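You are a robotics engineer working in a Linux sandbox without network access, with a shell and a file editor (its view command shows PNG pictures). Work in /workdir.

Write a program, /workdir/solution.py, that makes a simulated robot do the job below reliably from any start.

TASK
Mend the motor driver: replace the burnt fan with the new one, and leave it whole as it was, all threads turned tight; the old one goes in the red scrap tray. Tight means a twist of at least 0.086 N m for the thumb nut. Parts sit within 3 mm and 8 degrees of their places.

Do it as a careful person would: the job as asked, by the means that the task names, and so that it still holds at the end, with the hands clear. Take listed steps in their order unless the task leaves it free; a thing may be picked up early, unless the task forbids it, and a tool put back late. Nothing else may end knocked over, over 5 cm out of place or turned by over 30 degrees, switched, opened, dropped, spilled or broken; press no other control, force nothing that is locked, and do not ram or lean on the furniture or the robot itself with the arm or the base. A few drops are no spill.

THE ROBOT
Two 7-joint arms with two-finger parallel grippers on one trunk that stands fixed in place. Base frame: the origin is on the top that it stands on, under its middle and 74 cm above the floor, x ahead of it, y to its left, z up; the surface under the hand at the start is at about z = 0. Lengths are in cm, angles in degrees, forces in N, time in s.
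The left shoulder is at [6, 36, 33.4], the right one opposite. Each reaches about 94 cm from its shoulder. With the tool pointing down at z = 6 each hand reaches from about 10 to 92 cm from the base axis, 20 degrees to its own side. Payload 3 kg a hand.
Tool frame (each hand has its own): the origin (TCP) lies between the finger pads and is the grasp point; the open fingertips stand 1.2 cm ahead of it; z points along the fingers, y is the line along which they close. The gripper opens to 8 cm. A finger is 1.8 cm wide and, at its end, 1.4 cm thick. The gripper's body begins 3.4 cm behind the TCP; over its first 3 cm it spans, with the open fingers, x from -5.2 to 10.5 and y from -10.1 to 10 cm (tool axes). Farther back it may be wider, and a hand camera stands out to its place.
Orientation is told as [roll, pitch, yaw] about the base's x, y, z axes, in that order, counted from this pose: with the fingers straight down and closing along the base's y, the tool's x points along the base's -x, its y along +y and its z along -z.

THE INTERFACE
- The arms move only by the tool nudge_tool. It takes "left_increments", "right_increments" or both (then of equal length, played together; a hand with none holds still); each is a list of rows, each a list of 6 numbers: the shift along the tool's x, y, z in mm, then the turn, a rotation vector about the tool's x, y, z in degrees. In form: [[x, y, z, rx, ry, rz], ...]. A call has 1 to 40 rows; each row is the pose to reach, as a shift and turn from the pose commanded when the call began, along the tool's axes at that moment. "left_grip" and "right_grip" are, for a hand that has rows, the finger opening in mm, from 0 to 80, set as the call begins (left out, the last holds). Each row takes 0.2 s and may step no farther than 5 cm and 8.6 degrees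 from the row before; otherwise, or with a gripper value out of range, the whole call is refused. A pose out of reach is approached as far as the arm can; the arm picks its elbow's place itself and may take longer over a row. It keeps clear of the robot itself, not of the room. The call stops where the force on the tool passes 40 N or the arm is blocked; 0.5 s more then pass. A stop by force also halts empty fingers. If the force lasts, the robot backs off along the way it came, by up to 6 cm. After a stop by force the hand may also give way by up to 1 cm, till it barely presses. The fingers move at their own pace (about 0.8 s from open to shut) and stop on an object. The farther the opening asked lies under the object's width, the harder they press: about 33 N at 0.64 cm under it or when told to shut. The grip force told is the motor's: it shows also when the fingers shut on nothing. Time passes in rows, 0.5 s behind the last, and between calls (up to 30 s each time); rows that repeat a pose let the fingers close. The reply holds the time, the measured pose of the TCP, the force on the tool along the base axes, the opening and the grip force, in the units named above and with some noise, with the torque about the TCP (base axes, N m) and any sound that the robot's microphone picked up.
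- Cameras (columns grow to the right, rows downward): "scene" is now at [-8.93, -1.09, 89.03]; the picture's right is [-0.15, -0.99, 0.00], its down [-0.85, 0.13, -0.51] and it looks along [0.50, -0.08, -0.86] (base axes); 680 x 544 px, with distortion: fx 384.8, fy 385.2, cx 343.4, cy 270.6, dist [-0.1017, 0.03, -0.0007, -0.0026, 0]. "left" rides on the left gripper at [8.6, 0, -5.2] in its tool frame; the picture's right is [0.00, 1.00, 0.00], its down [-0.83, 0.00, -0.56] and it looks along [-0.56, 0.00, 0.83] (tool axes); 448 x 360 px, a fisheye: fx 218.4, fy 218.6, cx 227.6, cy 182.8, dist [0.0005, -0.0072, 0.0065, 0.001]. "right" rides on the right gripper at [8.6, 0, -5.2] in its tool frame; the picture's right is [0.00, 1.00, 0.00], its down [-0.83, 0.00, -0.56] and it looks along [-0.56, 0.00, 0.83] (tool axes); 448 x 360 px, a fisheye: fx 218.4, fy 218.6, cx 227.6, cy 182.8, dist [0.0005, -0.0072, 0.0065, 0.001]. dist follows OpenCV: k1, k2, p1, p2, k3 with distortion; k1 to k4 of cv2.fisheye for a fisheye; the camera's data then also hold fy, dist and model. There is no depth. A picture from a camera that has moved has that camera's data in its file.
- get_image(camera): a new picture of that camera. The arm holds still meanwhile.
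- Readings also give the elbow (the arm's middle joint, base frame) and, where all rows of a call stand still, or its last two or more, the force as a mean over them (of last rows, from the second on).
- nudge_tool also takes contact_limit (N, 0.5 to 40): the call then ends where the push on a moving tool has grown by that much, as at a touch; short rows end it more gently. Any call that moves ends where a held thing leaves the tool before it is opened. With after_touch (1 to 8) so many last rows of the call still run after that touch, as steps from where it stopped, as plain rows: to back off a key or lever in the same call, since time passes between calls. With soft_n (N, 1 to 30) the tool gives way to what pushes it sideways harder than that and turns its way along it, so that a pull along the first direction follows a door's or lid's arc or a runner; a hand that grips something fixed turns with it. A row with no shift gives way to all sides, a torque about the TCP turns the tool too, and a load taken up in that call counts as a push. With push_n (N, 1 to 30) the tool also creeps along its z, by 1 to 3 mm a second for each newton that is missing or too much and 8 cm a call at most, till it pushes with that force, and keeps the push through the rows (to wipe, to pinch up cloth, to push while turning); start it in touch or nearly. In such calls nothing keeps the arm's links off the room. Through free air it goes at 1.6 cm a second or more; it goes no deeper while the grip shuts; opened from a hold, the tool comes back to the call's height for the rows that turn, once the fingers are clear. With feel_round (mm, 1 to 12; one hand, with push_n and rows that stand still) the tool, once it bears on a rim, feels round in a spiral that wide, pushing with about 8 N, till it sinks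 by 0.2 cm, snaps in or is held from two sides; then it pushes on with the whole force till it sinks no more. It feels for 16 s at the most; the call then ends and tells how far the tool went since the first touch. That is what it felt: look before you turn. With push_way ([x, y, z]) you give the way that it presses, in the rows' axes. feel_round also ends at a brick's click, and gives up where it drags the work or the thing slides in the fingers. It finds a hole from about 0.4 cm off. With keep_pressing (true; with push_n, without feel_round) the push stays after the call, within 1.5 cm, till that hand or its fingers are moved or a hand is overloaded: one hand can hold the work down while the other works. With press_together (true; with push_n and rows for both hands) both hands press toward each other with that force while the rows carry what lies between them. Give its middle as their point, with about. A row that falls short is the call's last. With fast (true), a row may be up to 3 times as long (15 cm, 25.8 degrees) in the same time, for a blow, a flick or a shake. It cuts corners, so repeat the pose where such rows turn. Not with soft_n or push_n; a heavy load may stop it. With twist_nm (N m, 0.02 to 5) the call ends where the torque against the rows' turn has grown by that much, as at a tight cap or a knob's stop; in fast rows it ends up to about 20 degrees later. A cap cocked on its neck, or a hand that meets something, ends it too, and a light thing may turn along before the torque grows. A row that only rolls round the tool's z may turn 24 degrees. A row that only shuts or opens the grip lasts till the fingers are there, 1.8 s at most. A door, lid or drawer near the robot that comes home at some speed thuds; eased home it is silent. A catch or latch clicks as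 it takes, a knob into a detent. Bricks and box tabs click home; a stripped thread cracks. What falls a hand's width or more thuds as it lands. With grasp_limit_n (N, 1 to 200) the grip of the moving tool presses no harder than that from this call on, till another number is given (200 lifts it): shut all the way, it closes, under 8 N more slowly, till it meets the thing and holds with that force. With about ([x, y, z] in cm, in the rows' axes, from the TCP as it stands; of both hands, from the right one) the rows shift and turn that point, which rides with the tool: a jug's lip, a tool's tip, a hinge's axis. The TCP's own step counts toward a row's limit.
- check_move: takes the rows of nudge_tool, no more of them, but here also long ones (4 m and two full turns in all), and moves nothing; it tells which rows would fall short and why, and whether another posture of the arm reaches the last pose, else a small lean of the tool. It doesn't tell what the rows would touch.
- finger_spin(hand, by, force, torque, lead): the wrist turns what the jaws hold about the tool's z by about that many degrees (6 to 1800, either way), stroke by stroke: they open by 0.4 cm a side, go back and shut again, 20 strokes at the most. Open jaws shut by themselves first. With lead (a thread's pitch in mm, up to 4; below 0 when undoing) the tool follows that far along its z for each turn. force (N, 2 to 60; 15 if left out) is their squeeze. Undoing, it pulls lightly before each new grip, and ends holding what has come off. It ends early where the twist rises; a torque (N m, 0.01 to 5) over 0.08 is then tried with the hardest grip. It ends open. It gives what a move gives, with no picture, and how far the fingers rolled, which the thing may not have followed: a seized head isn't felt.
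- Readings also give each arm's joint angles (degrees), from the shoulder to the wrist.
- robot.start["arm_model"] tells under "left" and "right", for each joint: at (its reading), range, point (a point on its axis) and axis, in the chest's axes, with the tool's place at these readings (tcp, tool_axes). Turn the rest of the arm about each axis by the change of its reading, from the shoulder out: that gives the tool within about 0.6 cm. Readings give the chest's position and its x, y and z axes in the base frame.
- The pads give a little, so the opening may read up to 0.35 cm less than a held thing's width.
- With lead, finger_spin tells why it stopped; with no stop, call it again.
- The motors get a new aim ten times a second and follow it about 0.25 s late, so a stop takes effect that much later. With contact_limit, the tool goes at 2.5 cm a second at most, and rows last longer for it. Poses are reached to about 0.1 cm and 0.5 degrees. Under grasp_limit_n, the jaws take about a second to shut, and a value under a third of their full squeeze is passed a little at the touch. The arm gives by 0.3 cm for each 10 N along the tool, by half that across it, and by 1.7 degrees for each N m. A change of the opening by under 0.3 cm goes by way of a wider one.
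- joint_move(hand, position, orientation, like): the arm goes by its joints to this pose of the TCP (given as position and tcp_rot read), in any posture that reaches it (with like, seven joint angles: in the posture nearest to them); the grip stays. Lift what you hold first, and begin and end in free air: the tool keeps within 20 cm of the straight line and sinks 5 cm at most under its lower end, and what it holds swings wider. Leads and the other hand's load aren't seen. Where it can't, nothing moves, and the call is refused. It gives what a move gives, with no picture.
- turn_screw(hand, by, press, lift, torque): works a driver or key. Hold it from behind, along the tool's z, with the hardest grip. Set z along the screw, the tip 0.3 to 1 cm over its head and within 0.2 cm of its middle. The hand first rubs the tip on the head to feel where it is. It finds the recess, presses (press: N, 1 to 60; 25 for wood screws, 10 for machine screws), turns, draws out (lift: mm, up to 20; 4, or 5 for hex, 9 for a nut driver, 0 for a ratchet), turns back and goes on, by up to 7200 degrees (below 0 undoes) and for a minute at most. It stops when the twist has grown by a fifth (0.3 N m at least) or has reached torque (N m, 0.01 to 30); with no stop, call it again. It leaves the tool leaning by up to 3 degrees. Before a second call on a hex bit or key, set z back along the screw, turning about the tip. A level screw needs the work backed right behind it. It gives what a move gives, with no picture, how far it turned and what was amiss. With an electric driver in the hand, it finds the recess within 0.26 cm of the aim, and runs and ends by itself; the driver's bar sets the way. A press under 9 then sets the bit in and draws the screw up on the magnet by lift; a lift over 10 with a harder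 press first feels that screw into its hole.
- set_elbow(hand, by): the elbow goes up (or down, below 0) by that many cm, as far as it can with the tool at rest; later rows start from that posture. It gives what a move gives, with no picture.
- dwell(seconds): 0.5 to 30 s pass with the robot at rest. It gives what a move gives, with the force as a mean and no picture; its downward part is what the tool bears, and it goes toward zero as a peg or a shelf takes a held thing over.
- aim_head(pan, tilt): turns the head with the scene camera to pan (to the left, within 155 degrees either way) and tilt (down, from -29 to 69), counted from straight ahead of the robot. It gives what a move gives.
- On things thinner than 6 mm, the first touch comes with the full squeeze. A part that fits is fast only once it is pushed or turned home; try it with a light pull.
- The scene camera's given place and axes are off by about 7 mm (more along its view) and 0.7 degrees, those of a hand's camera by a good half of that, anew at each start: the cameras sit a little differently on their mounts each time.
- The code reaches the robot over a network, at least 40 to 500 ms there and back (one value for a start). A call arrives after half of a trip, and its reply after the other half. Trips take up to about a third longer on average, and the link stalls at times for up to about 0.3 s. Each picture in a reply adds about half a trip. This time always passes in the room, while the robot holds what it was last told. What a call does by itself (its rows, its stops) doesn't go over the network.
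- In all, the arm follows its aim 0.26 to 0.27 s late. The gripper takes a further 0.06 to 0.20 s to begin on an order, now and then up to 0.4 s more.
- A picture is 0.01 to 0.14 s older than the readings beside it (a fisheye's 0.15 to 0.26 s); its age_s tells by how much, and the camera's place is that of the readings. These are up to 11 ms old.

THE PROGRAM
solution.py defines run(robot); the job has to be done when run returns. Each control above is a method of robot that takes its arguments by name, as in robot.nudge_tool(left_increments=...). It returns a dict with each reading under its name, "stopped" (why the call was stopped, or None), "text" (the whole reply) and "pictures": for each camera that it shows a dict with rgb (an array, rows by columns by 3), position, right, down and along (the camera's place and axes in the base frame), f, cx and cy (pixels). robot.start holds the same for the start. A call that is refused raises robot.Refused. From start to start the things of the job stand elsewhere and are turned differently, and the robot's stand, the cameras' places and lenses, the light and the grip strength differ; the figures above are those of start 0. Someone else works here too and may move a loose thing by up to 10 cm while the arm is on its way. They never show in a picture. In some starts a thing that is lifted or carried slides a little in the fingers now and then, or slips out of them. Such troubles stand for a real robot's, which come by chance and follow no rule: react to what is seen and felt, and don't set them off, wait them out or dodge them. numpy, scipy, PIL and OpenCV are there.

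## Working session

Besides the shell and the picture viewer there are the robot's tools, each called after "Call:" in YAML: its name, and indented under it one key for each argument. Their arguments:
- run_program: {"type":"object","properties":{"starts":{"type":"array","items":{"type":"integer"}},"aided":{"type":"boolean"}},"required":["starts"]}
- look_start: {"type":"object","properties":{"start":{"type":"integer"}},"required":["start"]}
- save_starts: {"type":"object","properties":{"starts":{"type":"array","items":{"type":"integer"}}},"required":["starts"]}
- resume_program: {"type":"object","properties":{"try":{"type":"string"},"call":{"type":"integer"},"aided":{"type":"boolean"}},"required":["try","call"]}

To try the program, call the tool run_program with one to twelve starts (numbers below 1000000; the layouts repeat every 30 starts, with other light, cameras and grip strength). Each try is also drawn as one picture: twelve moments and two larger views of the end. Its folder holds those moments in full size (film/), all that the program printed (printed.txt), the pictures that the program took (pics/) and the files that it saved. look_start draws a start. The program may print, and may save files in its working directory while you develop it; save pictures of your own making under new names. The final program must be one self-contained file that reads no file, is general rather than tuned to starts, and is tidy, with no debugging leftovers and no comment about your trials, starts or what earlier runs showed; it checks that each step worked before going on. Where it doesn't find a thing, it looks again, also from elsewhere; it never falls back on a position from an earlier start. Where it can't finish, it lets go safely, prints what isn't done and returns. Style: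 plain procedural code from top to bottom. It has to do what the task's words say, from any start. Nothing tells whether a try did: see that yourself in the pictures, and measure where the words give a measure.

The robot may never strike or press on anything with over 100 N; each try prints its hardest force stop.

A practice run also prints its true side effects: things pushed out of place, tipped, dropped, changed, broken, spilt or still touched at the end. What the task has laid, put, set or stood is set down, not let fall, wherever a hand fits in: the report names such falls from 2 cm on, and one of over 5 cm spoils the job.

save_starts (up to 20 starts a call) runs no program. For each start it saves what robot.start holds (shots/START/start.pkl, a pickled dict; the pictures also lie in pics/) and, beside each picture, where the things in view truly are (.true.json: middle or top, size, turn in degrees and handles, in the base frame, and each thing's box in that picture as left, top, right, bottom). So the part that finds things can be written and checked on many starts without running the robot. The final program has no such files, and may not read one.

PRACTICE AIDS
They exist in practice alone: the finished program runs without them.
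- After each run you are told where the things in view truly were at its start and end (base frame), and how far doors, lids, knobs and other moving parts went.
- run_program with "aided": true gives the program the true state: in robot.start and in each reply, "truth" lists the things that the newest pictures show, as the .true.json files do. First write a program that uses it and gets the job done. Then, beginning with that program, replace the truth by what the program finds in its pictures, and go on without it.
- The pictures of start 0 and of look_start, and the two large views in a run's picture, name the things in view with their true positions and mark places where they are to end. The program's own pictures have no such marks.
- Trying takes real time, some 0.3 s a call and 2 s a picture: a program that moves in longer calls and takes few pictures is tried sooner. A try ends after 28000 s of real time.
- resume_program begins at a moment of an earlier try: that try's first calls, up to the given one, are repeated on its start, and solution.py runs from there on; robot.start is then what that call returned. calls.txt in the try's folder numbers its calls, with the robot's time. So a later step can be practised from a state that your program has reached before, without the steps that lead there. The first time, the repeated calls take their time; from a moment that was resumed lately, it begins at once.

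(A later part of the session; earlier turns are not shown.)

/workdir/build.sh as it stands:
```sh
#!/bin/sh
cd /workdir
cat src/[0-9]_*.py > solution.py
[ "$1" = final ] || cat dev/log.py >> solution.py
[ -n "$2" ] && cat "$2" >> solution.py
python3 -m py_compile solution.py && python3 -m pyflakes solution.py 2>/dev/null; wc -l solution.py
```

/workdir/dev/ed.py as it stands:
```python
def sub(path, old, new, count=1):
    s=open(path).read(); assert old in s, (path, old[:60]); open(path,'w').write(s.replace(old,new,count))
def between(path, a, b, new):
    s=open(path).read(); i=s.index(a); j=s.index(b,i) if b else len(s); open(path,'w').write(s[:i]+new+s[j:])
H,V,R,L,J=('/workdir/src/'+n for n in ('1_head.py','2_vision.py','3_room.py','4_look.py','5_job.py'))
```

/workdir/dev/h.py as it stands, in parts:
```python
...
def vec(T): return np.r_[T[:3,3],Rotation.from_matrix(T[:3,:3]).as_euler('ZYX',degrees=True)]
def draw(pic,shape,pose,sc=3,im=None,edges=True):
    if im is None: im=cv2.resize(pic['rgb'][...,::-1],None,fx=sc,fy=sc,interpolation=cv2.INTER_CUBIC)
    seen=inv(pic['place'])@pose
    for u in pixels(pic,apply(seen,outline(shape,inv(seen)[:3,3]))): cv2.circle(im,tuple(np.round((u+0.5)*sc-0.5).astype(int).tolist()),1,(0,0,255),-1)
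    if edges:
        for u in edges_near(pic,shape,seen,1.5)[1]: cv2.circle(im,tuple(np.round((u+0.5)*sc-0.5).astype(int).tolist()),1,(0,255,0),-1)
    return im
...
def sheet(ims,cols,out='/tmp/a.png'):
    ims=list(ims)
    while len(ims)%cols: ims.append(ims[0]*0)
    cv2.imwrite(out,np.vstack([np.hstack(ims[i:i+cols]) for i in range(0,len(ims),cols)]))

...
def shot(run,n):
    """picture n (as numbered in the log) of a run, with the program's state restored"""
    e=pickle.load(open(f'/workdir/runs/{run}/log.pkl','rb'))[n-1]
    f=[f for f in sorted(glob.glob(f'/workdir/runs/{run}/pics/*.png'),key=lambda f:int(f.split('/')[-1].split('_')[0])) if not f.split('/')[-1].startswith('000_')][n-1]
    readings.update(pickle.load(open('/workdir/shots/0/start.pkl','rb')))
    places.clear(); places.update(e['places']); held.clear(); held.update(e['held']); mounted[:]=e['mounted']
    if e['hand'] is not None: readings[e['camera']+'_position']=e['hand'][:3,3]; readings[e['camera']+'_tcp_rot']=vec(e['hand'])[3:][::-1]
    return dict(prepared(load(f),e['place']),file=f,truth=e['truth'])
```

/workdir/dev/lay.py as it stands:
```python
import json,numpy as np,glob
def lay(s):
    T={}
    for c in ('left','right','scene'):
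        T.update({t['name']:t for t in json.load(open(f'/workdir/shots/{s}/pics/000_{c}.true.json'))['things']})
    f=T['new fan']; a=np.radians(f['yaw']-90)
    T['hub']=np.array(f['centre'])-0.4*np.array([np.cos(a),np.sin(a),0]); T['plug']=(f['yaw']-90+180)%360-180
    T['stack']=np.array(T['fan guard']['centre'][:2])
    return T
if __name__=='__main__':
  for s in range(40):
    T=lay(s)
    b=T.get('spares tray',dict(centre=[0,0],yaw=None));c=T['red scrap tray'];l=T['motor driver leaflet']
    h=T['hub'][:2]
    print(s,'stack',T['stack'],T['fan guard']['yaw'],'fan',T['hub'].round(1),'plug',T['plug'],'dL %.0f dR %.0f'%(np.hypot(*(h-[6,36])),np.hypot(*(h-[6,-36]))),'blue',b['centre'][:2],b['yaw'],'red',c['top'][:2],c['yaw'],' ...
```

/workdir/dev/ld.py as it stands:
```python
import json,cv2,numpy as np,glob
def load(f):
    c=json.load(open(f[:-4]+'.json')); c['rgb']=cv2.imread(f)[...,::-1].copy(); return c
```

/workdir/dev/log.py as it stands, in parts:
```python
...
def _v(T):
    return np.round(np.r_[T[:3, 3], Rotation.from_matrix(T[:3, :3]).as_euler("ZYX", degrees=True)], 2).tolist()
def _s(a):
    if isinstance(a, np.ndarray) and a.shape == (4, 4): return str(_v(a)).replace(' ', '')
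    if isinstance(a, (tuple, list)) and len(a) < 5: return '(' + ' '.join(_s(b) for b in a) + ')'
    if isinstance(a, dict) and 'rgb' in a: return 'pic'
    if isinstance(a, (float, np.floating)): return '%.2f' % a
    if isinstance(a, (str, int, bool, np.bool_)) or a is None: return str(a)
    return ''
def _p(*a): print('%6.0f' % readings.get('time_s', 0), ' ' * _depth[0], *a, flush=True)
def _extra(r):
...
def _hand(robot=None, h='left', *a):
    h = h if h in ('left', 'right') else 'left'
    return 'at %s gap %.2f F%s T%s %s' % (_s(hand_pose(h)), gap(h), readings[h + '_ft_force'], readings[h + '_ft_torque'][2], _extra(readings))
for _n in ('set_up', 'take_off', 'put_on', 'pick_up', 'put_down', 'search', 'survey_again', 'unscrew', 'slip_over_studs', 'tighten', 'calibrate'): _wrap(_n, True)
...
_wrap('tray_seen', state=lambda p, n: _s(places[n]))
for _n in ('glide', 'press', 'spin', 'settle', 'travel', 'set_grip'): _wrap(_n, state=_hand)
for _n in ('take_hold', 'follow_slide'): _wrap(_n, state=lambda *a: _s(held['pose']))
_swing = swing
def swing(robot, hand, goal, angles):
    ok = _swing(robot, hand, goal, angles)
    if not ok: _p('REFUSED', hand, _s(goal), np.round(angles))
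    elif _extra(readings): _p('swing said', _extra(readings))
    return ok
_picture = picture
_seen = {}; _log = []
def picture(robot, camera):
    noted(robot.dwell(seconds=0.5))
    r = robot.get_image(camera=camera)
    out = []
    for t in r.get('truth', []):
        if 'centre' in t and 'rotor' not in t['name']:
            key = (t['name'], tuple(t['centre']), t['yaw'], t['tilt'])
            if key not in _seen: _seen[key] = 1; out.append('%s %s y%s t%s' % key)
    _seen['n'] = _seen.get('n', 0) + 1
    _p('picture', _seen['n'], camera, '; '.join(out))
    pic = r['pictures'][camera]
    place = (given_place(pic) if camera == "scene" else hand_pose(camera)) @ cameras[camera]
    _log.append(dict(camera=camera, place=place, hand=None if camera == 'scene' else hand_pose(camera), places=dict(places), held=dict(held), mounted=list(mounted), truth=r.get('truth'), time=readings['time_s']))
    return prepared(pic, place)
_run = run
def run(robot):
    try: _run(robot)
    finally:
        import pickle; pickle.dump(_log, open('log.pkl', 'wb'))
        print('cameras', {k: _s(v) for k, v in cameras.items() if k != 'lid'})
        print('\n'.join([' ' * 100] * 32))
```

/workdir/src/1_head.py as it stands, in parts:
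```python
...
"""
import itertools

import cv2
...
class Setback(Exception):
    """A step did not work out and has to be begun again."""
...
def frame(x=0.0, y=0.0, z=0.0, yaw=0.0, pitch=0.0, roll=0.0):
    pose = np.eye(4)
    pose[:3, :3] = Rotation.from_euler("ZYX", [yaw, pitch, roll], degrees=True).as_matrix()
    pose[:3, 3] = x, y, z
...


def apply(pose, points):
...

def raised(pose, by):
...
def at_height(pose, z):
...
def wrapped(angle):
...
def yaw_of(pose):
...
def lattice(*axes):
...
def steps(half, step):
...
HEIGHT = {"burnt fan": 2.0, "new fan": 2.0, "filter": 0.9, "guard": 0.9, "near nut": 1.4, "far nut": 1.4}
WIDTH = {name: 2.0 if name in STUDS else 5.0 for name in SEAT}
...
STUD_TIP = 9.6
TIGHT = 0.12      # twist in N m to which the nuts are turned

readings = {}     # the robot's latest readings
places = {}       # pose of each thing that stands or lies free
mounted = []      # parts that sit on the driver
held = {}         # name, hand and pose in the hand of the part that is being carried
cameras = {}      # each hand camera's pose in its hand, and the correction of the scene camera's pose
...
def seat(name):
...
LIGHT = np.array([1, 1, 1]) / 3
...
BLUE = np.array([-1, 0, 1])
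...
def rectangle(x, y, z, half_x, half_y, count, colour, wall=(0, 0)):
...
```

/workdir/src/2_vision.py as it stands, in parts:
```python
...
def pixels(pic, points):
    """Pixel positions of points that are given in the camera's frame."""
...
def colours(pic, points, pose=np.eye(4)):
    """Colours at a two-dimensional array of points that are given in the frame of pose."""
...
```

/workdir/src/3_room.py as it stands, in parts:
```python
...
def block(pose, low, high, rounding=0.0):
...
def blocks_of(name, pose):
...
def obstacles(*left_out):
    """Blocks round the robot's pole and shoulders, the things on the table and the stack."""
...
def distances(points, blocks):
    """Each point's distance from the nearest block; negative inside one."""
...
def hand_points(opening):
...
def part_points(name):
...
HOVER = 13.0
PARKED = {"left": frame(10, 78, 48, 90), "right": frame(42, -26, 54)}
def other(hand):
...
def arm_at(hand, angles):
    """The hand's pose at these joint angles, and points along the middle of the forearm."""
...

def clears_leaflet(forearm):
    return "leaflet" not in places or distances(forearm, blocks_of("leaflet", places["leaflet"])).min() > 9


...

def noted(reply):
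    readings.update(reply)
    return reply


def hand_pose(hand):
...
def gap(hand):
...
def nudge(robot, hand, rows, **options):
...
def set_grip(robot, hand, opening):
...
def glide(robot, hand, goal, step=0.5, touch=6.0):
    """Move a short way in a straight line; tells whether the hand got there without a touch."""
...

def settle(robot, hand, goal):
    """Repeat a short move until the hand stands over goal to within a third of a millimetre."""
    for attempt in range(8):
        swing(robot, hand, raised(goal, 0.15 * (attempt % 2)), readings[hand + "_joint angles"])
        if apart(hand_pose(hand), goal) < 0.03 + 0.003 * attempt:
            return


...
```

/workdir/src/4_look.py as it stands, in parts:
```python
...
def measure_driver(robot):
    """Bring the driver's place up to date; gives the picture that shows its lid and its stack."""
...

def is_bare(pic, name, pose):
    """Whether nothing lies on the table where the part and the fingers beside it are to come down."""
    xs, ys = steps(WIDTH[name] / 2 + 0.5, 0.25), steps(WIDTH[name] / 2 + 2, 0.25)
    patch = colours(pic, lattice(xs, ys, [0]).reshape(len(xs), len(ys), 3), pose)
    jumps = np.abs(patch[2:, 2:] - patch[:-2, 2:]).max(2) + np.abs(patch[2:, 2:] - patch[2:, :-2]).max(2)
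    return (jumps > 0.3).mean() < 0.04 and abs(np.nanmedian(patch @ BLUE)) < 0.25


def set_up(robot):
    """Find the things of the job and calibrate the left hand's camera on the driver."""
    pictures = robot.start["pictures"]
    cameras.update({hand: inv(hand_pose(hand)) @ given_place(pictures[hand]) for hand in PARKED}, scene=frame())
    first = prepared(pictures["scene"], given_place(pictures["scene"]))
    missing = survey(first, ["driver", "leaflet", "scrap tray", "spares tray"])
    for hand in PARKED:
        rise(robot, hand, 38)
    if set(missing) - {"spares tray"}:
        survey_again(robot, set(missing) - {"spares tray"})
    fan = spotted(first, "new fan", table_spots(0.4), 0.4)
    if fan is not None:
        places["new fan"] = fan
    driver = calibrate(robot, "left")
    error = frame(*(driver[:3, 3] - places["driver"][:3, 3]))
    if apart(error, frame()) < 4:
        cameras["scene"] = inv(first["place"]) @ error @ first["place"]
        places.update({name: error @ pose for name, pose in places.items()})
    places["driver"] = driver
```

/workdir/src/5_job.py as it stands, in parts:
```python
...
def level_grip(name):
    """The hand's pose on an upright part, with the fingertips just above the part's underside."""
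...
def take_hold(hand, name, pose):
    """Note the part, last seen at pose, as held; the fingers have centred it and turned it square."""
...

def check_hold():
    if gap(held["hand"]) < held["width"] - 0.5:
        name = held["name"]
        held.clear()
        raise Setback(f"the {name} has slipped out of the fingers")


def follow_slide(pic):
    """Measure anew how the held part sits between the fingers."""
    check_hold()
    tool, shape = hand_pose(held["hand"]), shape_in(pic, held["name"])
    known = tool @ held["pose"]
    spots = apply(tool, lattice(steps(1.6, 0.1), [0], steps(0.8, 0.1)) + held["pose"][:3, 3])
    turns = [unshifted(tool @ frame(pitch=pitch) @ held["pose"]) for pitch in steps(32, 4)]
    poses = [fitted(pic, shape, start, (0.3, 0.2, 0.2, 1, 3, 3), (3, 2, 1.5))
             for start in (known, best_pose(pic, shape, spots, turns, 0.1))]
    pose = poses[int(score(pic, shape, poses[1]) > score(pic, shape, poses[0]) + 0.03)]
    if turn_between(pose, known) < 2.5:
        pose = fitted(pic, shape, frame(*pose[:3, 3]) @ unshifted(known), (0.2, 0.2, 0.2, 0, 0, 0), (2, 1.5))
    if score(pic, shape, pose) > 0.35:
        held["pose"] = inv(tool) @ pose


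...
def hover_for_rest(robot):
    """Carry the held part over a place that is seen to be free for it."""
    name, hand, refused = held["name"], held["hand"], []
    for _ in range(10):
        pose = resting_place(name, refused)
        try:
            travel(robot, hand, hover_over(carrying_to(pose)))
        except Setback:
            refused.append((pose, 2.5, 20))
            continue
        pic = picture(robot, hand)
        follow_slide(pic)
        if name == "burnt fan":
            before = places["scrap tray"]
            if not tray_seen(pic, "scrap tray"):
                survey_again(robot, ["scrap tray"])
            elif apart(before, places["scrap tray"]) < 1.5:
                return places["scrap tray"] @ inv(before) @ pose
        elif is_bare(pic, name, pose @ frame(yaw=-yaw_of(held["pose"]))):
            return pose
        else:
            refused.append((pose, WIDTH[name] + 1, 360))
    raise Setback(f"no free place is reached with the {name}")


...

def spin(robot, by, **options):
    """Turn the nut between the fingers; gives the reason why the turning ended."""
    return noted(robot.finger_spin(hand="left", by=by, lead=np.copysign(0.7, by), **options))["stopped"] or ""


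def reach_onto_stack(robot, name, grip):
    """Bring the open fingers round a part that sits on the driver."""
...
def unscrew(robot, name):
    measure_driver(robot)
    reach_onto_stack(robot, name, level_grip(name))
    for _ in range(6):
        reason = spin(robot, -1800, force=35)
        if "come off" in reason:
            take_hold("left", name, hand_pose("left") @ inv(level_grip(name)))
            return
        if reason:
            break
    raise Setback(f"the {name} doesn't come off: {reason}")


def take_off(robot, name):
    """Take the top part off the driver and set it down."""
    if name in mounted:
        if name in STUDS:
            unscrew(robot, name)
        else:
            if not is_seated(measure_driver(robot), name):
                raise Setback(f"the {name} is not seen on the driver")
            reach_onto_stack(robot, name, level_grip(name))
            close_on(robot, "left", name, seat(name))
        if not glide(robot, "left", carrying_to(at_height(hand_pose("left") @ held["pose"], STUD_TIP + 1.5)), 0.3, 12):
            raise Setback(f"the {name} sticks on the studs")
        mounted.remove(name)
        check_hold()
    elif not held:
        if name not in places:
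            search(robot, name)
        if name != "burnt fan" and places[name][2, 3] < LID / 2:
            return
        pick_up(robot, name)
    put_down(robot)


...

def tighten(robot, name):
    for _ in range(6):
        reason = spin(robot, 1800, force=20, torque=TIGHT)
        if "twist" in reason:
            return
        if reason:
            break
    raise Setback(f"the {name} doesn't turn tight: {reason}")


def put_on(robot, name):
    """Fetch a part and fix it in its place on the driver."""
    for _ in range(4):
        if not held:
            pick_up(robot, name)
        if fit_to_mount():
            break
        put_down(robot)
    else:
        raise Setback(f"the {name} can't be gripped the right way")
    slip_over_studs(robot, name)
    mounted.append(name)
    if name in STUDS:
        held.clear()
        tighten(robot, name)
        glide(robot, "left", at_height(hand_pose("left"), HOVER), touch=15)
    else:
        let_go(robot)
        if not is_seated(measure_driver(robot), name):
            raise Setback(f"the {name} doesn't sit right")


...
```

Call:
resume_program:
  try: "017_start2"
  call: 31
  aided: true

```text
start 2: the program ran to its end; ended at 268 s after 200 calls; force stops 0; side effects: none; picture: runs/020_start2/film.png
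truly, at the start (base frame, cm): new fan middle [33.5, 7.7, 1.0], turned -178.0 degrees; dust filter middle [32.1, -8.7, 7.4], turned -90.0 degrees; fan guard middle [32.1, -8.7, 8.3], turned -90.0 degrees; thumb nut middle [30.1, -6.7, 9.5], turned -90.0 degrees; thumb nut middle [34.1, -10.7, 9.5], turned -90.0 degrees; burnt fan middle [31.7, -8.7, 6.0], turned -90.0 degrees; red scrap tray top [32.5, -30.7, 0.4], turned -97.0 degrees; motor driver leaflet middle [56.5, -17.9, 13.3], turned -83.0 degrees; scrap tray middle [32.5, -30.7, 1.5], turned -97.0 degrees; new fan rotor middle [33.5, 7.3, 1.0], turned to -0.0 degrees (shut 0.0, open 360.0); spares tray middle [32.1, 20.3, 0.7], turned -114.0 degrees; motor driver middle [31.0, -6.2, 4.8], turned -90.0 degrees
truly, at the end (base frame, cm): new fan middle [33.5, 7.7, 1.0], turned -178.0 degrees; dust filter middle [32.0, -8.7, 7.4], turned -90.0 degrees; fan guard middle [32.0, -8.7, 8.3], turned -90.0 degrees; thumb nut middle [30.0, -6.6, 9.5], turned -109.0 degrees; thumb nut middle [34.0, -10.7, 9.5], turned -90.0 degrees; burnt fan middle [31.6, -8.7, 6.0], turned -90.0 degrees; red scrap tray top [32.5, -30.7, 0.4], turned -97.0 degrees; motor driver middle [30.9, -6.1, 4.8], turned -90.0 degrees; new fan rotor middle [33.5, 7.3, 1.0], turned to -0.0 degrees (shut 0.0, open 360.0); scrap tray middle [32.5, -30.7, 1.5], turned -97.0 degrees; motor driver leaflet middle [56.5, -17.9, 13.3], turned -83.0 degrees; spares tray middle [32.1, 20.3, 0.7], turned -114.0 degrees
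truly, parts that move: new fan rotor turns from 0 (shut) to 360 (open) degrees: -0 at the start, -0 to -0 on the way, -0 at the end
```

```bash
cd /workdir; grep -v '^ *$' runs/020_start2/printed.txt | cut -c1-240
```

```text
[('fan guard', [32.1, -8.7, 8.3], -90.0), ('thumb nut', [30.1, -6.7, 9.5], -90.0), ('thumb nut', [34.1, -10.7, 9.5], -90.0)]
    54  set_grip left 0 -> None at [30.12,-6.69,10.07,-0.1,0.1,0.0] gap 1.94 F[0.1, -0.5, -0.2] T0.0 
    59 gripped T -0.010 [30.12,-6.69,10.07,-0.1,0.1,0.0] 1.94 31.7 [-0.1, -1.4, -0.1] 
    64 do step T 0.018 [30.12,-6.69,10.07,-1.4,0.1,0.0] 1.94 32.4 [3.2, -2.8, 0.3] 
    69 do step T -0.005 [30.12,-6.69,10.07,-3.1,0.1,-0.0] 1.94 32.0 [0.2, -0.5, -4.4] 
    74 do step T 0.015 [30.12,-6.69,10.07,-4.7,0.1,0.0] 1.94 31.9 [-0.8, -3.1, -4.2] 
    79 do step T 0.018 [30.12,-6.69,10.07,-5.9,0.1,-0.0] 1.94 31.7 [-0.1, -0.8, -4.3] 
    84 do step T 0.045 [30.12,-6.69,10.07,-7.4,0.1,0.0] 1.94 32.2 [1.4, -2.3, -5.4] 
    89 do step T 0.005 [30.07,-6.66,10.11,-9.1,0.1,-0.0] 1.94 32.0 [1.4, -2.1, -6.8] 
    94 do step T 0.010 [30.07,-6.66,10.12,-10.6,0.1,0.0] 1.94 31.8 [0.6, -1.0, -2.8] 
    99 do step T 0.038 [30.07,-6.66,10.12,-12.3,0.1,0.0] 1.94 31.8 [0.1, 0.3, -4.1] 
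   101  set_grip left 3.20 -> None at [30.16,-6.63,10.2,-12.3,0.1,0.0] gap 3.14 F[-0.3, -0.1, -0.1] T0.02 
[('fan guard', [32.0, -8.7, 8.3], -90.0), ('thumb nut', [30.1, -6.7, 9.5], -102.0), ('thumb nut', [34.0, -10.7, 9.5], -90.0)]
   102  set_grip left 0 -> None at [30.14,-6.66,10.21,-12.3,0.1,0.0] gap 1.93 F[0.1, -0.3, 0.5] T0.05 
   107 gripped T 0.025 [30.14,-6.67,10.21,-12.3,0.1,0.0] 1.93 32.0 [0.2, 0.0, 0.3] 
   112 undo step T -0.013 [30.14,-6.66,10.21,-9.1,0.0,0.0] 1.93 31.9 [2.7, -2.7, 0.9] 
   117 undo step T -0.003 [30.14,-6.65,10.21,-6.1,0.0,0.0] 1.93 32.4 [1.8, -1.8, 0.1] 
   122 undo step T 0.020 [30.14,-6.65,10.21,-3.2,-0.1,0.0] 1.93 32.0 [3.4, -1.6, 1.1] 
   127 undo step T 0.003 [30.14,-6.64,10.22,-0.2,-0.1,0.0] 1.93 32.0 [-0.2, -0.1, -3.5] 
   132 undo step T 0.030 [30.14,-6.64,10.22,2.9,-0.1,0.0] 1.93 32.3 [-0.5, 0.0, -3.6] 
   137 undo step T -0.012 [30.14,-6.64,10.22,5.9,-0.2,0.1] 1.93 31.9 [0.1, -0.1, -2.8] 
   142 undo step T -0.035 [30.14,-6.64,10.22,9.0,-0.1,0.1] 1.93 32.2 [-3.1, 3.6, 0.4] 
   147 undo step T 0.000 [30.14,-6.63,10.22,11.6,-0.1,0.0] 1.93 32.1 [-0.1, -0.6, -2.4] 
   152 undone T 0.020 [30.13,-6.6,10.23,31.8,-0.2,0.1] 1.93 31.9 [-0.3, 0.4, -1.6] 
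[('fan guard', [32.0, -8.7, 8.3], -90.0), ('thumb nut', [30.0, -6.6, 9.5], -58.0), ('thumb nut', [34.0, -10.7, 9.5], -90.0)]
   167 spin [30.04,-6.64,10.2,-49.3,-0.1,-0.0] 3.14 0.2 [-0.8, 0.3, 0.2] fingers rolled: 64.0 / strokes: 3 / stopped: the twist at the wrist rose to the torque asked for
[('fan guard', [32.0, -8.7, 8.3], -90.0), ('thumb nut', [30.0, -6.6, 9.5], -123.0), ('thumb nut', [34.0, -10.7, 9.5], -90.0)]
   169  set_grip left 0 -> None at [30.04,-6.64,10.21,-49.3,-0.1,-0.0] gap 1.92 F[0.1, 0.3, -0.3] T0.03 
   173 gripped T 0.017 [30.04,-6.64,10.21,-49.3,-0.2,-0.0] 1.93 31.9 [0.2, -0.8, 0.8] 
   178 do step T 0.060 [30.04,-6.64,10.21,-50.7,-0.2,0.0] 1.93 31.4 [0.2, -0.2, -0.5] 
   183 do step T 0.070 [30.05,-6.64,10.21,-52.3,-0.2,0.0] 1.93 32.2 [1.4, -0.1, -0.2] 
   188 do step T 0.053 [30.05,-6.64,10.21,-53.7,-0.1,-0.1] 1.93 32.1 [0.9, -1.9, -0.4] 
   193 do step T 0.083 [30.05,-6.64,10.21,-55.0,-0.1,-0.1] 1.93 32.4 [1.5, 3.5, 2.1] 
   198 do step T 0.062 [30.05,-6.64,10.21,-56.7,-0.1,-0.1] 1.93 31.8 [0.0, -0.2, 0.6] 
   203 do step T 0.060 [30.05,-6.64,10.21,-58.2,0.0,-0.1] 1.93 32.0 [0.5, -0.6, 0.5] 
   208 do step T 0.053 [30.04,-6.63,10.21,-59.6,-0.1,-0.1] 1.93 32.0 [3.4, -1.4, 0.2] 
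   213 do step T 0.057 [30.04,-6.63,10.21,-61.2,-0.1,0.0] 1.93 32.4 [1.0, 0.3, -0.1] 
   214  set_grip left 3.20 -> None at [30.04,-6.63,10.2,-61.2,-0.1,0.0] gap 3.22 F[1.0, -0.4, 0.1] T0.0 
[('fan guard', [32.0, -8.7, 8.3], -90.0), ('thumb nut', [30.0, -6.6, 9.5], -132.0), ('thumb nut', [34.0, -10.7, 9.5], -90.0)]
   215  set_grip left 0 -> None at [30.04,-6.63,10.2,-61.1,-0.1,-0.0] gap 1.89 F[0.7, -0.3, -0.1] T0.0 
   219 gripped T 0.080 [30.04,-6.63,10.2,-61.1,-0.1,-0.0] 1.89 32.2 [0.5, 0.1, 0.4] 
   224 undo step T -0.020 [30.04,-6.63,10.21,-58.2,-0.1,0.0] 1.89 31.9 [0.9, -0.3, 0.5] 
   230 undo step T -0.028 [30.04,-6.63,10.21,-55.3,-0.1,0.0] 1.89 32.2 [-0.3, 2.2, 1.2] 
   234 undo step T -0.040 [30.03,-6.62,10.21,-52.4,0.1,0.1] 1.89 32.0 [-2.7, 2.2, -0.5] 
   240 undo step T -0.017 [30.04,-6.64,10.22,-49.3,0.2,0.0] 1.89 32.2 [-2.5, 2.8, -1.0] 
   244 undo step T -0.043 [30.04,-6.64,10.22,-46.3,0.0,0.1] 1.89 32.0 [0.6, 3.8, 0.9] 
   250 undo step T -0.017 [30.05,-6.65,10.23,-43.3,0.1,0.1] 1.89 31.5 [-2.4, 5.1, -0.4] 
   255 undone T 0.013 [30.05,-6.64,10.24,-23.4,-0.1,-0.2] 1.89 31.9 [1.4, -1.6, -2.3] 
   258 twist [30.04,-6.63,10.24,-34.2,-0.2,-0.2] 1.89 32.3 [0.2, -0.1, 1.1] stopped in row 9 (left hand): the torque grew by the amount asked; the commanded pose is now the measured one
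   262 after T 0.025 [30.04,-6.63,10.24,-34.1,-0.2,-0.2] 1.89 31.7 [0.0, 0.2, 0.8] 
   266 after T -0.010 [30.04,-6.63,10.24,-34.1,-0.2,-0.2] 1.89 31.7 [-0.4, -0.8, 0.3] 
   268  set_grip left 3.20 -> None at [30.04,-6.63,10.23,-34.1,-0.2,-0.2] gap 3.21 F[0.3, -0.5, -0.3] T-0.01 
[('fan guard', [32.0, -8.7, 8.3], -90.0), ('thumb nut', [30.0, -6.6, 9.5], -109.0), ('thumb nut', [34.0, -10.7, 9.5], -90.0)]
```

```bash
cd /workdir && cat > dev/x_spin.py <<'E'


def run(robot):
    import pickle
    noted(pickle.load(open('/workdir/shots/2/start.pkl', 'rb')))
    noted(robot.dwell(seconds=0.5))
    def truth():
        return [(t['name'][:5], t['centre'], t['yaw']) for t in robot.get_image(camera='left')['truth'] if 'centre' in t and t['name'] in ('thumb nut', 'fan guard')][:2]
    def show(tag, t=False):
        print('%6.0f' % readings['time_s'], tag, 'yaw %.1f' % yaw_of(hand_pose('left')), gap('left'), readings['left_ft_force'], readings['left_ft_torque'][2], _extra(readings)[:60], truth() if t else '', flush=True)
    def turn(by, step, **k):
        n = int(np.ceil(abs(by) / step))
        nudge(robot, 'left', np.outer(np.arange(1, n + 1) / n, [0, 0, 0, 0, 0, by]), **k)
    set_grip(robot, 'left', 0); show('gripped', True)
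    for thr in (0.05, 0.07, 0.09, 0.12):
        turn(-6, 0.6, twist_nm=thr); show('undo thr %.2f' % thr)
    turn(-40, 6); show('undone', True)
    for thr in (0.04, 0.06, 0.086, 0.12, 0.12, 0.16, 0.2, 0.25, 0.3, 0.4, 0.5):
        turn(yaw_of(hand_pose('left')) - 15, 6)
        for k in range(4):
            turn(60 if thr < 0.19 else 100, 1.5 if thr < 0.19 else 2.5, twist_nm=thr)
            if readings['stopped'] or yaw_of(hand_pose('left')) < -100: break
        show('thr %.3f' % thr, True)
        print('      ', [noted(robot.dwell(seconds=0.5))['left_ft_torque'][2] for _ in range(4)])
        if not readings['left_finger_gap'] > 1 or yaw_of(hand_pose('left')) < -100: break
    set_grip(robot, 'left', 3.2); show('end', True)
    print('\n'.join([' ' * 100] * 32))
E
./build.sh dev dev/x_spin.py
```

```text
1331 solution.py
```

Call:
resume_program:
  try: "017_start2"
  call: 31
  aided: true

```text
start 2: the program ran to its end; ended at 241 s after 97 calls; force stops 0; side effects: none; picture: runs/021_start2/film.png
truly, at the start (base frame, cm): new fan middle [33.5, 7.7, 1.0], turned -178.0 degrees; dust filter middle [32.1, -8.7, 7.4], turned -90.0 degrees; fan guard middle [32.1, -8.7, 8.3], turned -90.0 degrees; thumb nut middle [30.1, -6.7, 9.5], turned -90.0 degrees; thumb nut middle [34.1, -10.7, 9.5], turned -90.0 degrees; burnt fan middle [31.7, -8.7, 6.0], turned -90.0 degrees; red scrap tray top [32.5, -30.7, 0.4], turned -97.0 degrees; motor driver leaflet middle [56.5, -17.9, 13.3], turned -83.0 degrees; scrap tray middle [32.5, -30.7, 1.5], turned -97.0 degrees; new fan rotor middle [33.5, 7.3, 1.0], turned to -0.0 degrees (shut 0.0, open 360.0); spares tray middle [32.1, 20.3, 0.7], turned -114.0 degrees; motor driver middle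 [31.0, -6.2, 4.8], turned -90.0 degrees
truly, at the end (base frame, cm): new fan middle [33.5, 7.7, 1.0], turned -178.0 degrees; dust filter middle [32.0, -8.7, 7.4], turned -91.0 degrees; fan guard middle [32.0, -8.7, 8.3], turned -91.0 degrees; thumb nut middle [30.1, -6.6, 9.5], turned -145.0 degrees; thumb nut middle [34.0, -10.7, 9.5], turned -91.0 degrees; burnt fan middle [31.6, -8.7, 6.0], turned -91.0 degrees; red scrap tray top [32.5, -30.7, 0.4], turned -97.0 degrees; motor driver middle [31.0, -6.1, 4.8], turned -91.0 degrees; new fan rotor middle [33.5, 7.3, 1.0], turned to -0.0 degrees (shut 0.0, open 360.0); scrap tray middle [32.5, -30.7, 1.5], turned -97.0 degrees; motor driver leaflet middle [56.5, -17.9, 13.3], turned -83.0 degrees; spares tray middle [32.1, 20.3, 0.7], turned -114.0 degrees
truly, parts that move: new fan rotor turns from 0 (shut) to 360 (open) degrees: -0 at the start, -0 to -0 on the way, -0 at the end
```

```bash
cd /workdir; grep -v '^ *$' runs/021_start2/printed.txt | cut -c1-240
```

```text
    54  set_grip left 0 -> None at [30.12,-6.69,10.07,-0.1,0.1,0.0] gap 1.95 F[0.0, -0.8, -0.9] T-0.01 
    54 gripped yaw -0.1 1.95 [0.0, -0.8, -0.9] -0.01  [('fan g', [32.1, -8.7, 8.3], -90.0), ('thumb', [30.1, -6.7, 9.5], -90.0)]
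    56 undo thr 0.05 yaw 0.5 1.95 [0.2, -0.6, -0.6] 0.03 stopped in row 3 (left hand): the torque grew by the amount  
    60 undo thr 0.07 yaw 6.4 1.95 [0.5, -0.4, 0.4] 0.0  
    62 undo thr 0.09 yaw 12.7 1.95 [-2.2, -2.0, 0.6] -0.01  
    65 undo thr 0.12 yaw 18.6 1.95 [1.7, 1.7, 0.6] -0.02  
    67 undone yaw 58.5 1.95 [-3.1, 1.9, 1.6] 0.03  [('fan g', [32.1, -8.7, 8.3], -90.0), ('thumb', [30.1, -6.7, 9.5], -31.0)]
    70 thr 0.040 yaw 13.2 1.95 [1.2, 0.0, -0.1] 0.0 stopped in row 3 (left hand): the torque grew by the amount  [('fan g', [32.1, -8.7, 8.3], -90.0), ('thumb', [30.1, -6.7, 9.5], -77.0)]
       [-0.02, -0.01, 0.01, 0.03]
    81 thr 0.060 yaw -1.6 1.95 [0.4, 0.8, -0.1] -0.02 stopped in row 13 (left hand): the torque grew by the amount [('fan g', [32.1, -8.7, 8.3], -90.0), ('thumb', [30.1, -6.7, 9.5], -91.0)]
       [-0.01, 0.02, 0.01, -0.04]
    93 thr 0.086 yaw -10.8 1.95 [0.1, 1.2, 1.2] -0.03 stopped in row 19 (left hand): the torque grew by the amount [('fan g', [32.1, -8.7, 8.3], -90.0), ('thumb', [30.1, -6.7, 9.5], -100.0)]
       [0.02, 0.03, -0.03, -0.03]
   111 thr 0.120 yaw -35.9 1.93 [0.4, 0.6, 0.3] -0.02 stopped in row 35 (left hand): the torque grew by the amount [('fan g', [32.1, -8.7, 8.3], -90.0), ('thumb', [30.1, -6.7, 9.5], -111.0)]
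       [0.03, -0.06, -0.01, 0.07]
   126 thr 0.120 yaw -32.5 1.93 [0.4, -0.4, -0.1] -0.07 stopped in row 33 (left hand): the torque grew by the amount [('fan g', [32.1, -8.7, 8.3], -90.0), ('thumb', [30.1, -6.7, 9.5], -108.0)]
       [-0.01, -0.01, 0.06, 0.04]
   142 thr 0.160 yaw -44.7 1.93 [-0.2, 0.2, -0.2] -0.05 stopped in row 40 (left hand): the torque grew by the amount [('fan g', [32.1, -8.7, 8.3], -90.0), ('thumb', [30.1, -6.7, 9.5], -119.0)]
       [-0.02, 0.07, -0.02, -0.03]
   158 thr 0.200 yaw -47.8 1.93 [-0.8, 0.0, 0.5] -0.07 stopped in row 26 (left hand): the torque grew by the amount [('fan g', [32.1, -8.7, 8.3], -90.0), ('thumb', [30.1, -6.7, 9.5], -122.0)]
       [0.0, 0.0, 0.02, 0.02]
   174 thr 0.250 yaw -60.2 1.93 [0.1, 0.3, 0.3] -0.01 stopped in row 31 (left hand): the torque grew by the amount [('fan g', [32.1, -8.7, 8.3], -90.0), ('thumb', [30.1, -6.7, 9.5], -132.0)]
       [0.05, 0.06, 0.06, 0.05]
   217 thr 0.300 yaw 41.6 1.97 [-4.0, 5.3, 1.4] 0.07 left hand out of reach, approached as far as the arm can: ro [('fan g', [32.0, -8.7, 8.3], -91.0), ('thumb', [30.1, -6.6, 9.5], -144.0)]
       [0.09, 0.09, 0.06, 0.04]
   226 thr 0.400 yaw 41.5 1.97 [-3.7, 6.9, 0.9] 0.06 left hand out of reach, approached as far as the arm can: ro [('fan g', [32.0, -8.7, 8.3], -91.0), ('thumb', [30.1, -6.6, 9.5], -144.0)]
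       [0.09, 0.05, 0.03, 0.09]
   234 thr 0.500 yaw 41.6 1.97 [-3.0, 6.3, 0.1] 0.04 left hand out of reach, approached as far as the arm can: ro [('fan g', [32.0, -8.7, 8.3], -91.0), ('thumb', [30.1, -6.6, 9.5], -145.0)]
       [0.09, 0.06, 0.02, 0.02]
   241  set_grip left 3.20 -> None at [30.1,-6.59,10.11,41.6,-0.2,0.2] gap 3.14 F[-0.4, -1.1, -0.7] T-0.01 
   241 end yaw 41.6 3.14 [-0.4, -1.1, -0.7] -0.01  [('fan g', [32.0, -8.7, 8.3], -91.0), ('thumb', [30.1, -6.6, 9.5], -145.0)]
```

```bash
cd /workdir && cat > /tmp/t.py <<'E'
exec(open('/workdir/dev/h.py').read())
ims=[]
for n,(x,y) in ((30,(40,24)),(31,(46,26)),(32,(40,30)),(33,(46,32))):
    pic=shot('017_start0',n)
    ims.append(draw(pic,rectangle(0,0,0,3,4.5,14,LIGHT),frame(x,y,0,-90.28),sc=1.5,edges=False))
sheet(ims,2)
E
python3 /tmp/t.py
```

```text
(no output)
```

View /tmp/a.png

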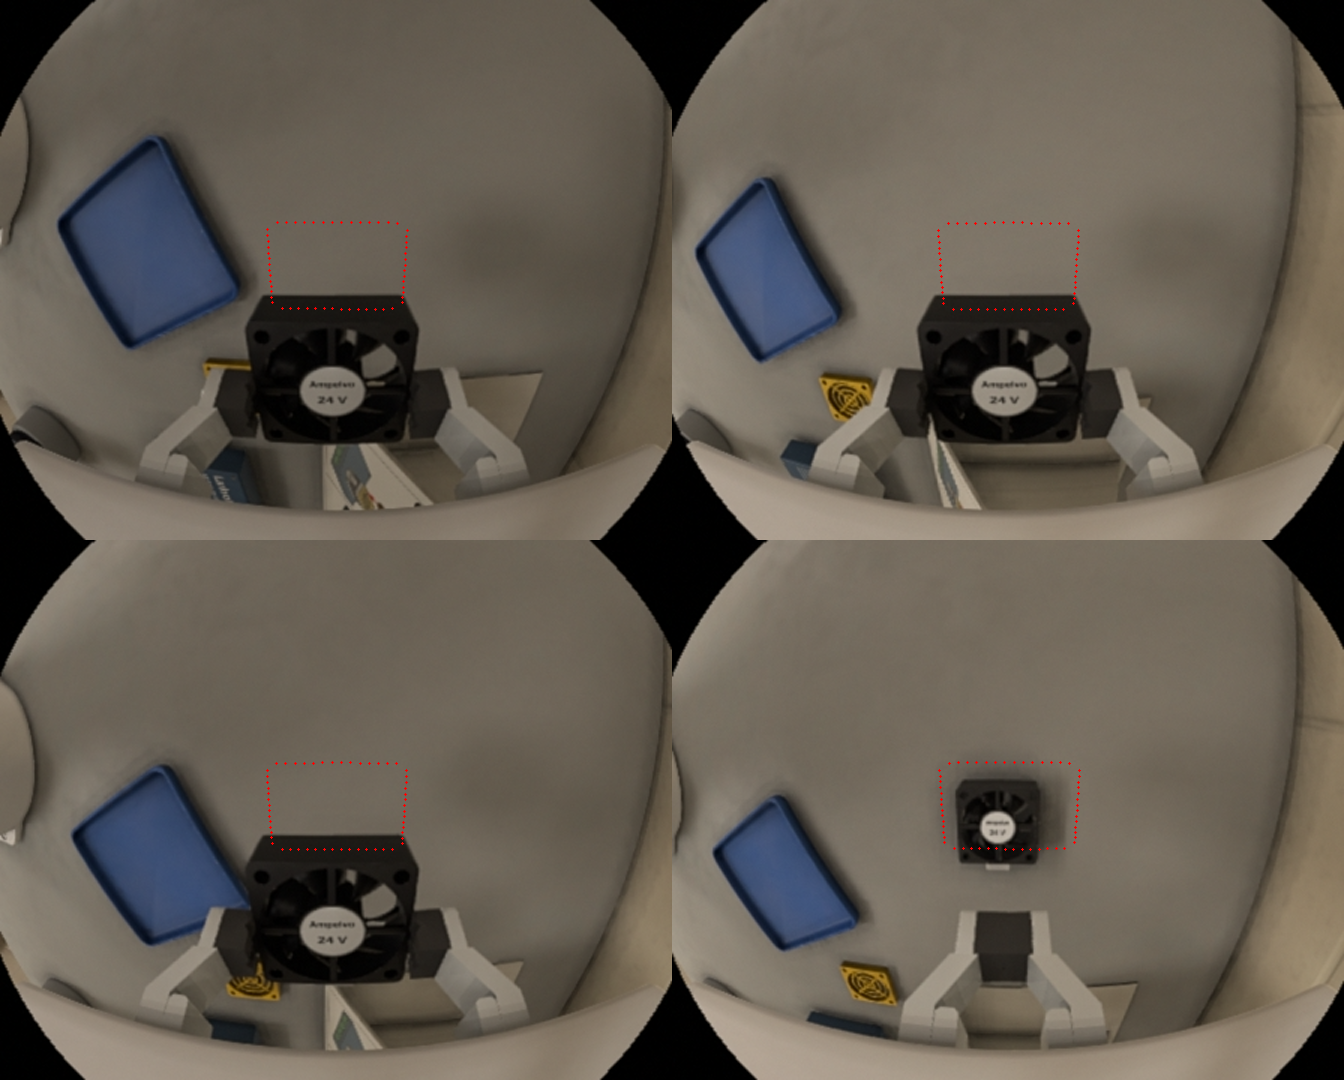

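```bash
cd /workdir && cat > /tmp/e.py <<'E'
exec(open('dev/ed.py').read())
sub(H,'import itertools\n','import heapq\nimport itertools\n')
sub(H,'TIGHT = 0.12      # twist in N m to which the nuts are turned','PITCH = 0.07\nSNUG, TIGHT = 0.12, 0.15   # twists in N m: where the quick turning of a nut ends, and what it must then bear')
sub(H,"mounted = []      # parts that sit on the driver","mounted = []      # parts that sit on the driver\ntightened = []    # nuts that have been put back and have borne the twist")
between(R,'def clears_leaflet','def noted','''def forearm_room(forearms):
    """The room between the leaflet and each forearm's skin."""
    blocks = blocks_of("leaflet", places["leaflet"]) if "leaflet" in places else []
    return distances(forearms, blocks).min(-1) - 7.5


def posture(hand, pose):
    """Joint angles that reach the pose with the elbow upright; None where there are none."""
    arm = readings["arm_model"][hand]
    low, high = np.delete(arm["range"], 2, 0).T + [[5], [-5]]
    x, y = pose[:2, 3] - arm["point"][0][:2]
    bearing, side = np.degrees(np.arctan2(y, x)), arm["axis"][0][2]
    guess = [side * bearing, 10, 120, 0, 50, wrapped(side * (bearing - yaw_of(pose)) + 45) - 45]

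    def miss(angles):
        error = inv(pose) @ arm_at(hand, np.insert(angles, 2, 0))[0]
        return np.r_[error[:3, 3], Rotation.from_matrix(error[:3, :3]).as_rotvec(degrees=True)]

    best = least_squares(miss, np.clip(guess, low + 0.1, high - 0.1), bounds=(low, high),
                         max_nfev=25, xtol=1e-4, ftol=1e-3)
    angles = np.insert(best.x, 2, 0)
    return angles if norm(best.fun) < 0.1 and forearm_room(arm_at(hand, angles)[1]) > 1.5 else None


''')
between(R,'def swing','def settle','''def swing(robot, hand, goal, angles):
    """Go to goal by the joints; tells whether the robot took the order."""
    orientation = Rotation.from_matrix(goal[:3, :3]).as_euler("xyz", degrees=True)
    try:
        noted(robot.joint_move(hand=hand, position=goal[:3, 3].tolist(), orientation=orientation.tolist(),
                               like=[float(angle) for angle in angles]))
    except robot.Refused:
        return False
    check_hold()
    if norm(hand_pose(hand)[:3, 3] - goal[:3, 3]) > 1:
        raise Setback(f"the {hand} arm was stopped on its way")
    return True


def check_hold():
    if held and gap(held["hand"]) < held["width"] - 0.5:
        name = held["name"]
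        held.clear()
        raise Setback(f"the {name} has slipped out of the fingers")


def sweeps_clear(hand, begin, end):
    """Whether hand, load and forearm keep off everything while the joints turn from begin to end."""
    points = hand_points(gap(hand))
    if held and held["hand"] == hand:
        points = np.r_[points, apply(held["pose"], part_points(held["name"]))]
    blocks = obstacles() + [block(hand_pose(other(hand)), (-10, -9, 0), (5, 9, 32), 3)]
    count = 3 + int(np.abs(end - begin).max() / 3)
    poses, forearms = zip(*(arm_at(hand, angles) for angles in np.linspace(begin, end, count)))
    swept = np.array([apply(passed, points) for passed in poses])
    room = np.minimum(np.minimum(distances(swept, blocks), swept[..., 2]).min(1), forearm_room(np.array(forearms)))
    return room[-1] > 0 and room.min() > min(1.5, room[0] - 0.2, room[-1] - 0.2)


def waypoints(hand, goal):
    """Pairs of pose and posture: the goal, poses above both ends, and poses over the middle of the table."""
    ends = (goal, hand_pose(hand))
    poses = [goal] + [at_height(end, z) for end in ends for z in (15, 19, 25, 34) if z > end[2, 3] + 1]
    poses += [frame(x, y, z, yaw_of(end)) for x, y, z in lattice([24, 34], [-16, 0, 16], [16, 34]) for end in ends]
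    for pose in poses:
        angles = posture(hand, pose)
        if angles is not None:
            yield pose, angles


def route(hand, goal, refused):
    """The quickest clear way to goal as pairs of pose and posture, without the refused legs; None if there is none."""
    begin, end = np.array(readings[hand + "_joint angles"]), posture(hand, goal)

    def is_open(a, b):
        return not any(np.allclose([a, b], leg, atol=1.5) for leg in refused) and sweeps_clear(hand, a, b)

    def effort(a, b):
        return 30 + norm(a - b)

    if end is None:
        return None
    if is_open(begin, end):
        return [(goal, end)]
    stops = [*waypoints(hand, goal), (None, begin)]
    queue, reached = [(0, 0, [-1])], set()
    while queue:
        _, spent, way = heapq.heappop(queue)
        here = stops[way[-1]][1]
        if way[-1] in reached or (len(way) > 1 and not is_open(stops[way[-2]][1], here)):
            continue
        if way[-1] == 0:
            return [stops[index] for index in way[1:]]
        reached.add(way[-1])
        for index, (_, angles) in enumerate(stops[:-1]):
            total = spent + effort(here, angles)
            heapq.heappush(queue, (total + effort(angles, end) * (index > 0), total, way + [index]))
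    return None


def travel(robot, hand, goal):
    """Bring the hand to goal by the joints, along a way that is clear."""
    refused = []
    for _ in range(8):
        way = route(hand, goal, refused)
        if way is None:
            break
        for pose, angles in way:
            if not swing(robot, hand, pose, angles):
                refused.append([readings[hand + "_joint angles"], angles])
                break
        else:
            return
    raise Setback(f"the {hand} hand has no clear way")


''')
between(J,'def check_hold','def follow_slide','')
between(L,'def is_bare','def set_up','''def is_bare(pic, pose):
    """Whether nothing lies on the table where the held part and the fingers beside it are to come down."""
    name, image = held["name"], pic["image"].copy()
    load = apply(inv(pic["place"]) @ hand_pose(held["hand"]) @ held["pose"], part_points(name) * 1.1)
    cv2.fillConvexPoly(image, cv2.convexHull(pixels(pic, load).astype(np.int32)), (np.nan,) * 3)
    xs, ys = steps(WIDTH[name] / 2 + 0.5, 0.25), steps(WIDTH[name] / 2 + 2, 0.25)
    patch = colours(dict(pic, image=image), lattice(xs, ys, [0]).reshape(len(xs), len(ys), 3),
                    pose @ frame(yaw=-yaw_of(held["pose"])))
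    jumps = np.abs(patch[2:, 2:] - patch[:-2, 2:]).max(2) + np.abs(patch[2:, 2:] - patch[2:, :-2]).max(2)
    return (jumps > 0.3).mean() < 0.04 and not abs(np.nanmedian(patch @ BLUE)) > 0.25


''')
sub(J,'is_bare(pic, name, pose @ frame(yaw=-yaw_of(held["pose"])))','is_bare(pic, pose)')
between(J,'def spin','def take_off','''def reach_onto_stack(robot, name, goal):
    """Bring the open fingers round a part that sits on the driver."""
    set_grip(robot, "left", WIDTH[name] + 1.2)
    travel(robot, "left", at_height(goal, HOVER))
    settle(robot, "left", raised(goal, HEIGHT[name] + 0.3))
    if not glide(robot, "left", goal, 0.3, 4):
        raise Setback(f"the fingers met something beside the {name}")


def roll(robot, by, step, **options):
    """Roll the left hand clockwise about its own axis; gives the reason if that ended early."""
    count = int(np.ceil(abs(by) / step))
    return nudge(robot, "left", np.outer(np.arange(1, count + 1) / count, [0, 0, 0, 0, 0, by]), **options)["stopped"]


def spin(robot, way, **options):
    """Turn the nut between the fingers by half turns, clockwise for way 1; gives the reason why that ended."""
    start = hand_pose("left")
    for _ in range(20):
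        before = hand_pose("left")
        reason = noted(robot.finger_spin(hand="left", by=180 * way, lead=10 * PITCH * way, **options))["stopped"]
        if reason:
            return reason
        # Half a turn mirrors the hand in the stud's axis, so the stud stands midway between the two places.
        start[:2, 3] = (before[:2, 3] + hand_pose("left")[:2, 3]) / 2
        start[2, 3] -= way * PITCH / 2
        roll(robot, -180 * way, 23)
        travel(robot, "left", start)
    return "it turns without end"


def unscrew(robot, name):
    measure_driver(robot)
    reach_onto_stack(robot, name, seat(name) @ level_grip(name) @ frame(yaw=180))
    reason = spin(robot, -1, force=35)
    if "come off" not in reason:
        raise Setback(f"the {name} doesn't come off: {reason}")
    take_hold("left", name, hand_pose("left") @ inv(level_grip(name)))


''')
sub(J,'reach_onto_stack(robot, name, level_grip(name))','reach_onto_stack(robot, name, seat(name) @ level_grip(name))')
between(J,'def tighten','def put_on','''def tighten(robot, name):
    """Run the nut down its thread, and turn it on slowly till it bears the full twist."""
    reason = spin(robot, 1, force=20, torque=SNUG)
    if "twist" not in reason:
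        raise Setback(f"the {name} doesn't turn tight: {reason}")
    roll(robot, wrapped(yaw_of(hand_pose("left")) + 90 - yaw_of(places["driver"])) - 60, 23)
    set_grip(robot, "left", 0)
    reason = roll(robot, 80, 2, twist_nm=TIGHT) or ""
    set_grip(robot, "left", WIDTH[name] + 1.2)
    if "torque grew" not in reason:
        raise Setback(f"the {name} doesn't bear the twist")
    tightened.append(name)


''')
s=open('dev/log.py').read()
s=s.replace("for _n in ('glide', 'press', 'spin', 'settle', 'travel', 'set_grip')","for _n in ('glide', 'press', 'spin', 'settle', 'travel', 'set_grip', 'roll')")
s=s.replace("return 'at %s gap %.2f F%s T%s %s' % (_s(hand_pose(h)), gap(h),","return 'at %s j3 %.0f gap %.2f F%s T%s %s' % (_s(hand_pose(h)), readings[h + '_joint angles'][2], gap(h),")
s=s.replace("    ok = _swing(robot, hand, goal, angles)\n","    try: ok = _swing(robot, hand, goal, angles)\n    except Setback as e:\n        _p('swing ended', e, _hand(robot, hand), 'goal', _s(goal)); raise\n")
s=s.replace("truth=r.get('truth'),","truth=r.get('truth'), readings={k: v for k, v in readings.items() if k not in ('pictures', 'truth')},")
s=s.replace("_picture = picture\n","""_route = route
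def route(hand, goal, refused):
    t = _time.process_time(); way = _route(hand, goal, refused)
    if way is None or len(way) > 1: _p('route', way and [np.round(_v(p)[:4]).astype(int).tolist() for p, a in way], 'cpu %.1f' % (_time.process_time() - t), readings[hand + '_joint angles'] if way is None else '')
    return way
_picture = picture
""")
open('dev/log.py','w').write(s)
sub('dev/h.py',"    if e['hand'] is not None:","    readings.update(e.get('readings',{}))\n    if e['hand'] is not None:")
E
python3 /tmp/e.py && cat > /tmp/t.py <<'E'
exec(open('/workdir/dev/h.py').read())
pic=shot('017_start7',27)
readings['right_position']=[42,-26,54]; readings['right_tcp_rot']=[0,0,0]
readings['left_joint angles']=posture('left',hand_pose('left'))
readings['left_finger_gap']=6
t=time.time(); w=route('left',PARKED['left'],[]); print([np.round(vec(p)).tolist() for p,a in w],time.time()-t)
t=time.time(); w=route('left',frame(30,0,-3),[]); print(w,time.time()-t)
pic=shot('017_start0',30); print(is_bare(pic,frame(40,24,0,89.7)),is_bare(pic,frame(32,24,0,89.7)))
E
python3 /tmp/t.py
```

```text
[[24.0, -16.0, 16.0, -7.0, 0.0, 0.0], [34.0, 16.0, 34.0, -7.0, 0.0, 0.0], [10.0, 78.0, 48.0, 90.0, 0.0, 0.0]] 2.5658140182495117
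None 8.295652389526367
True False
```

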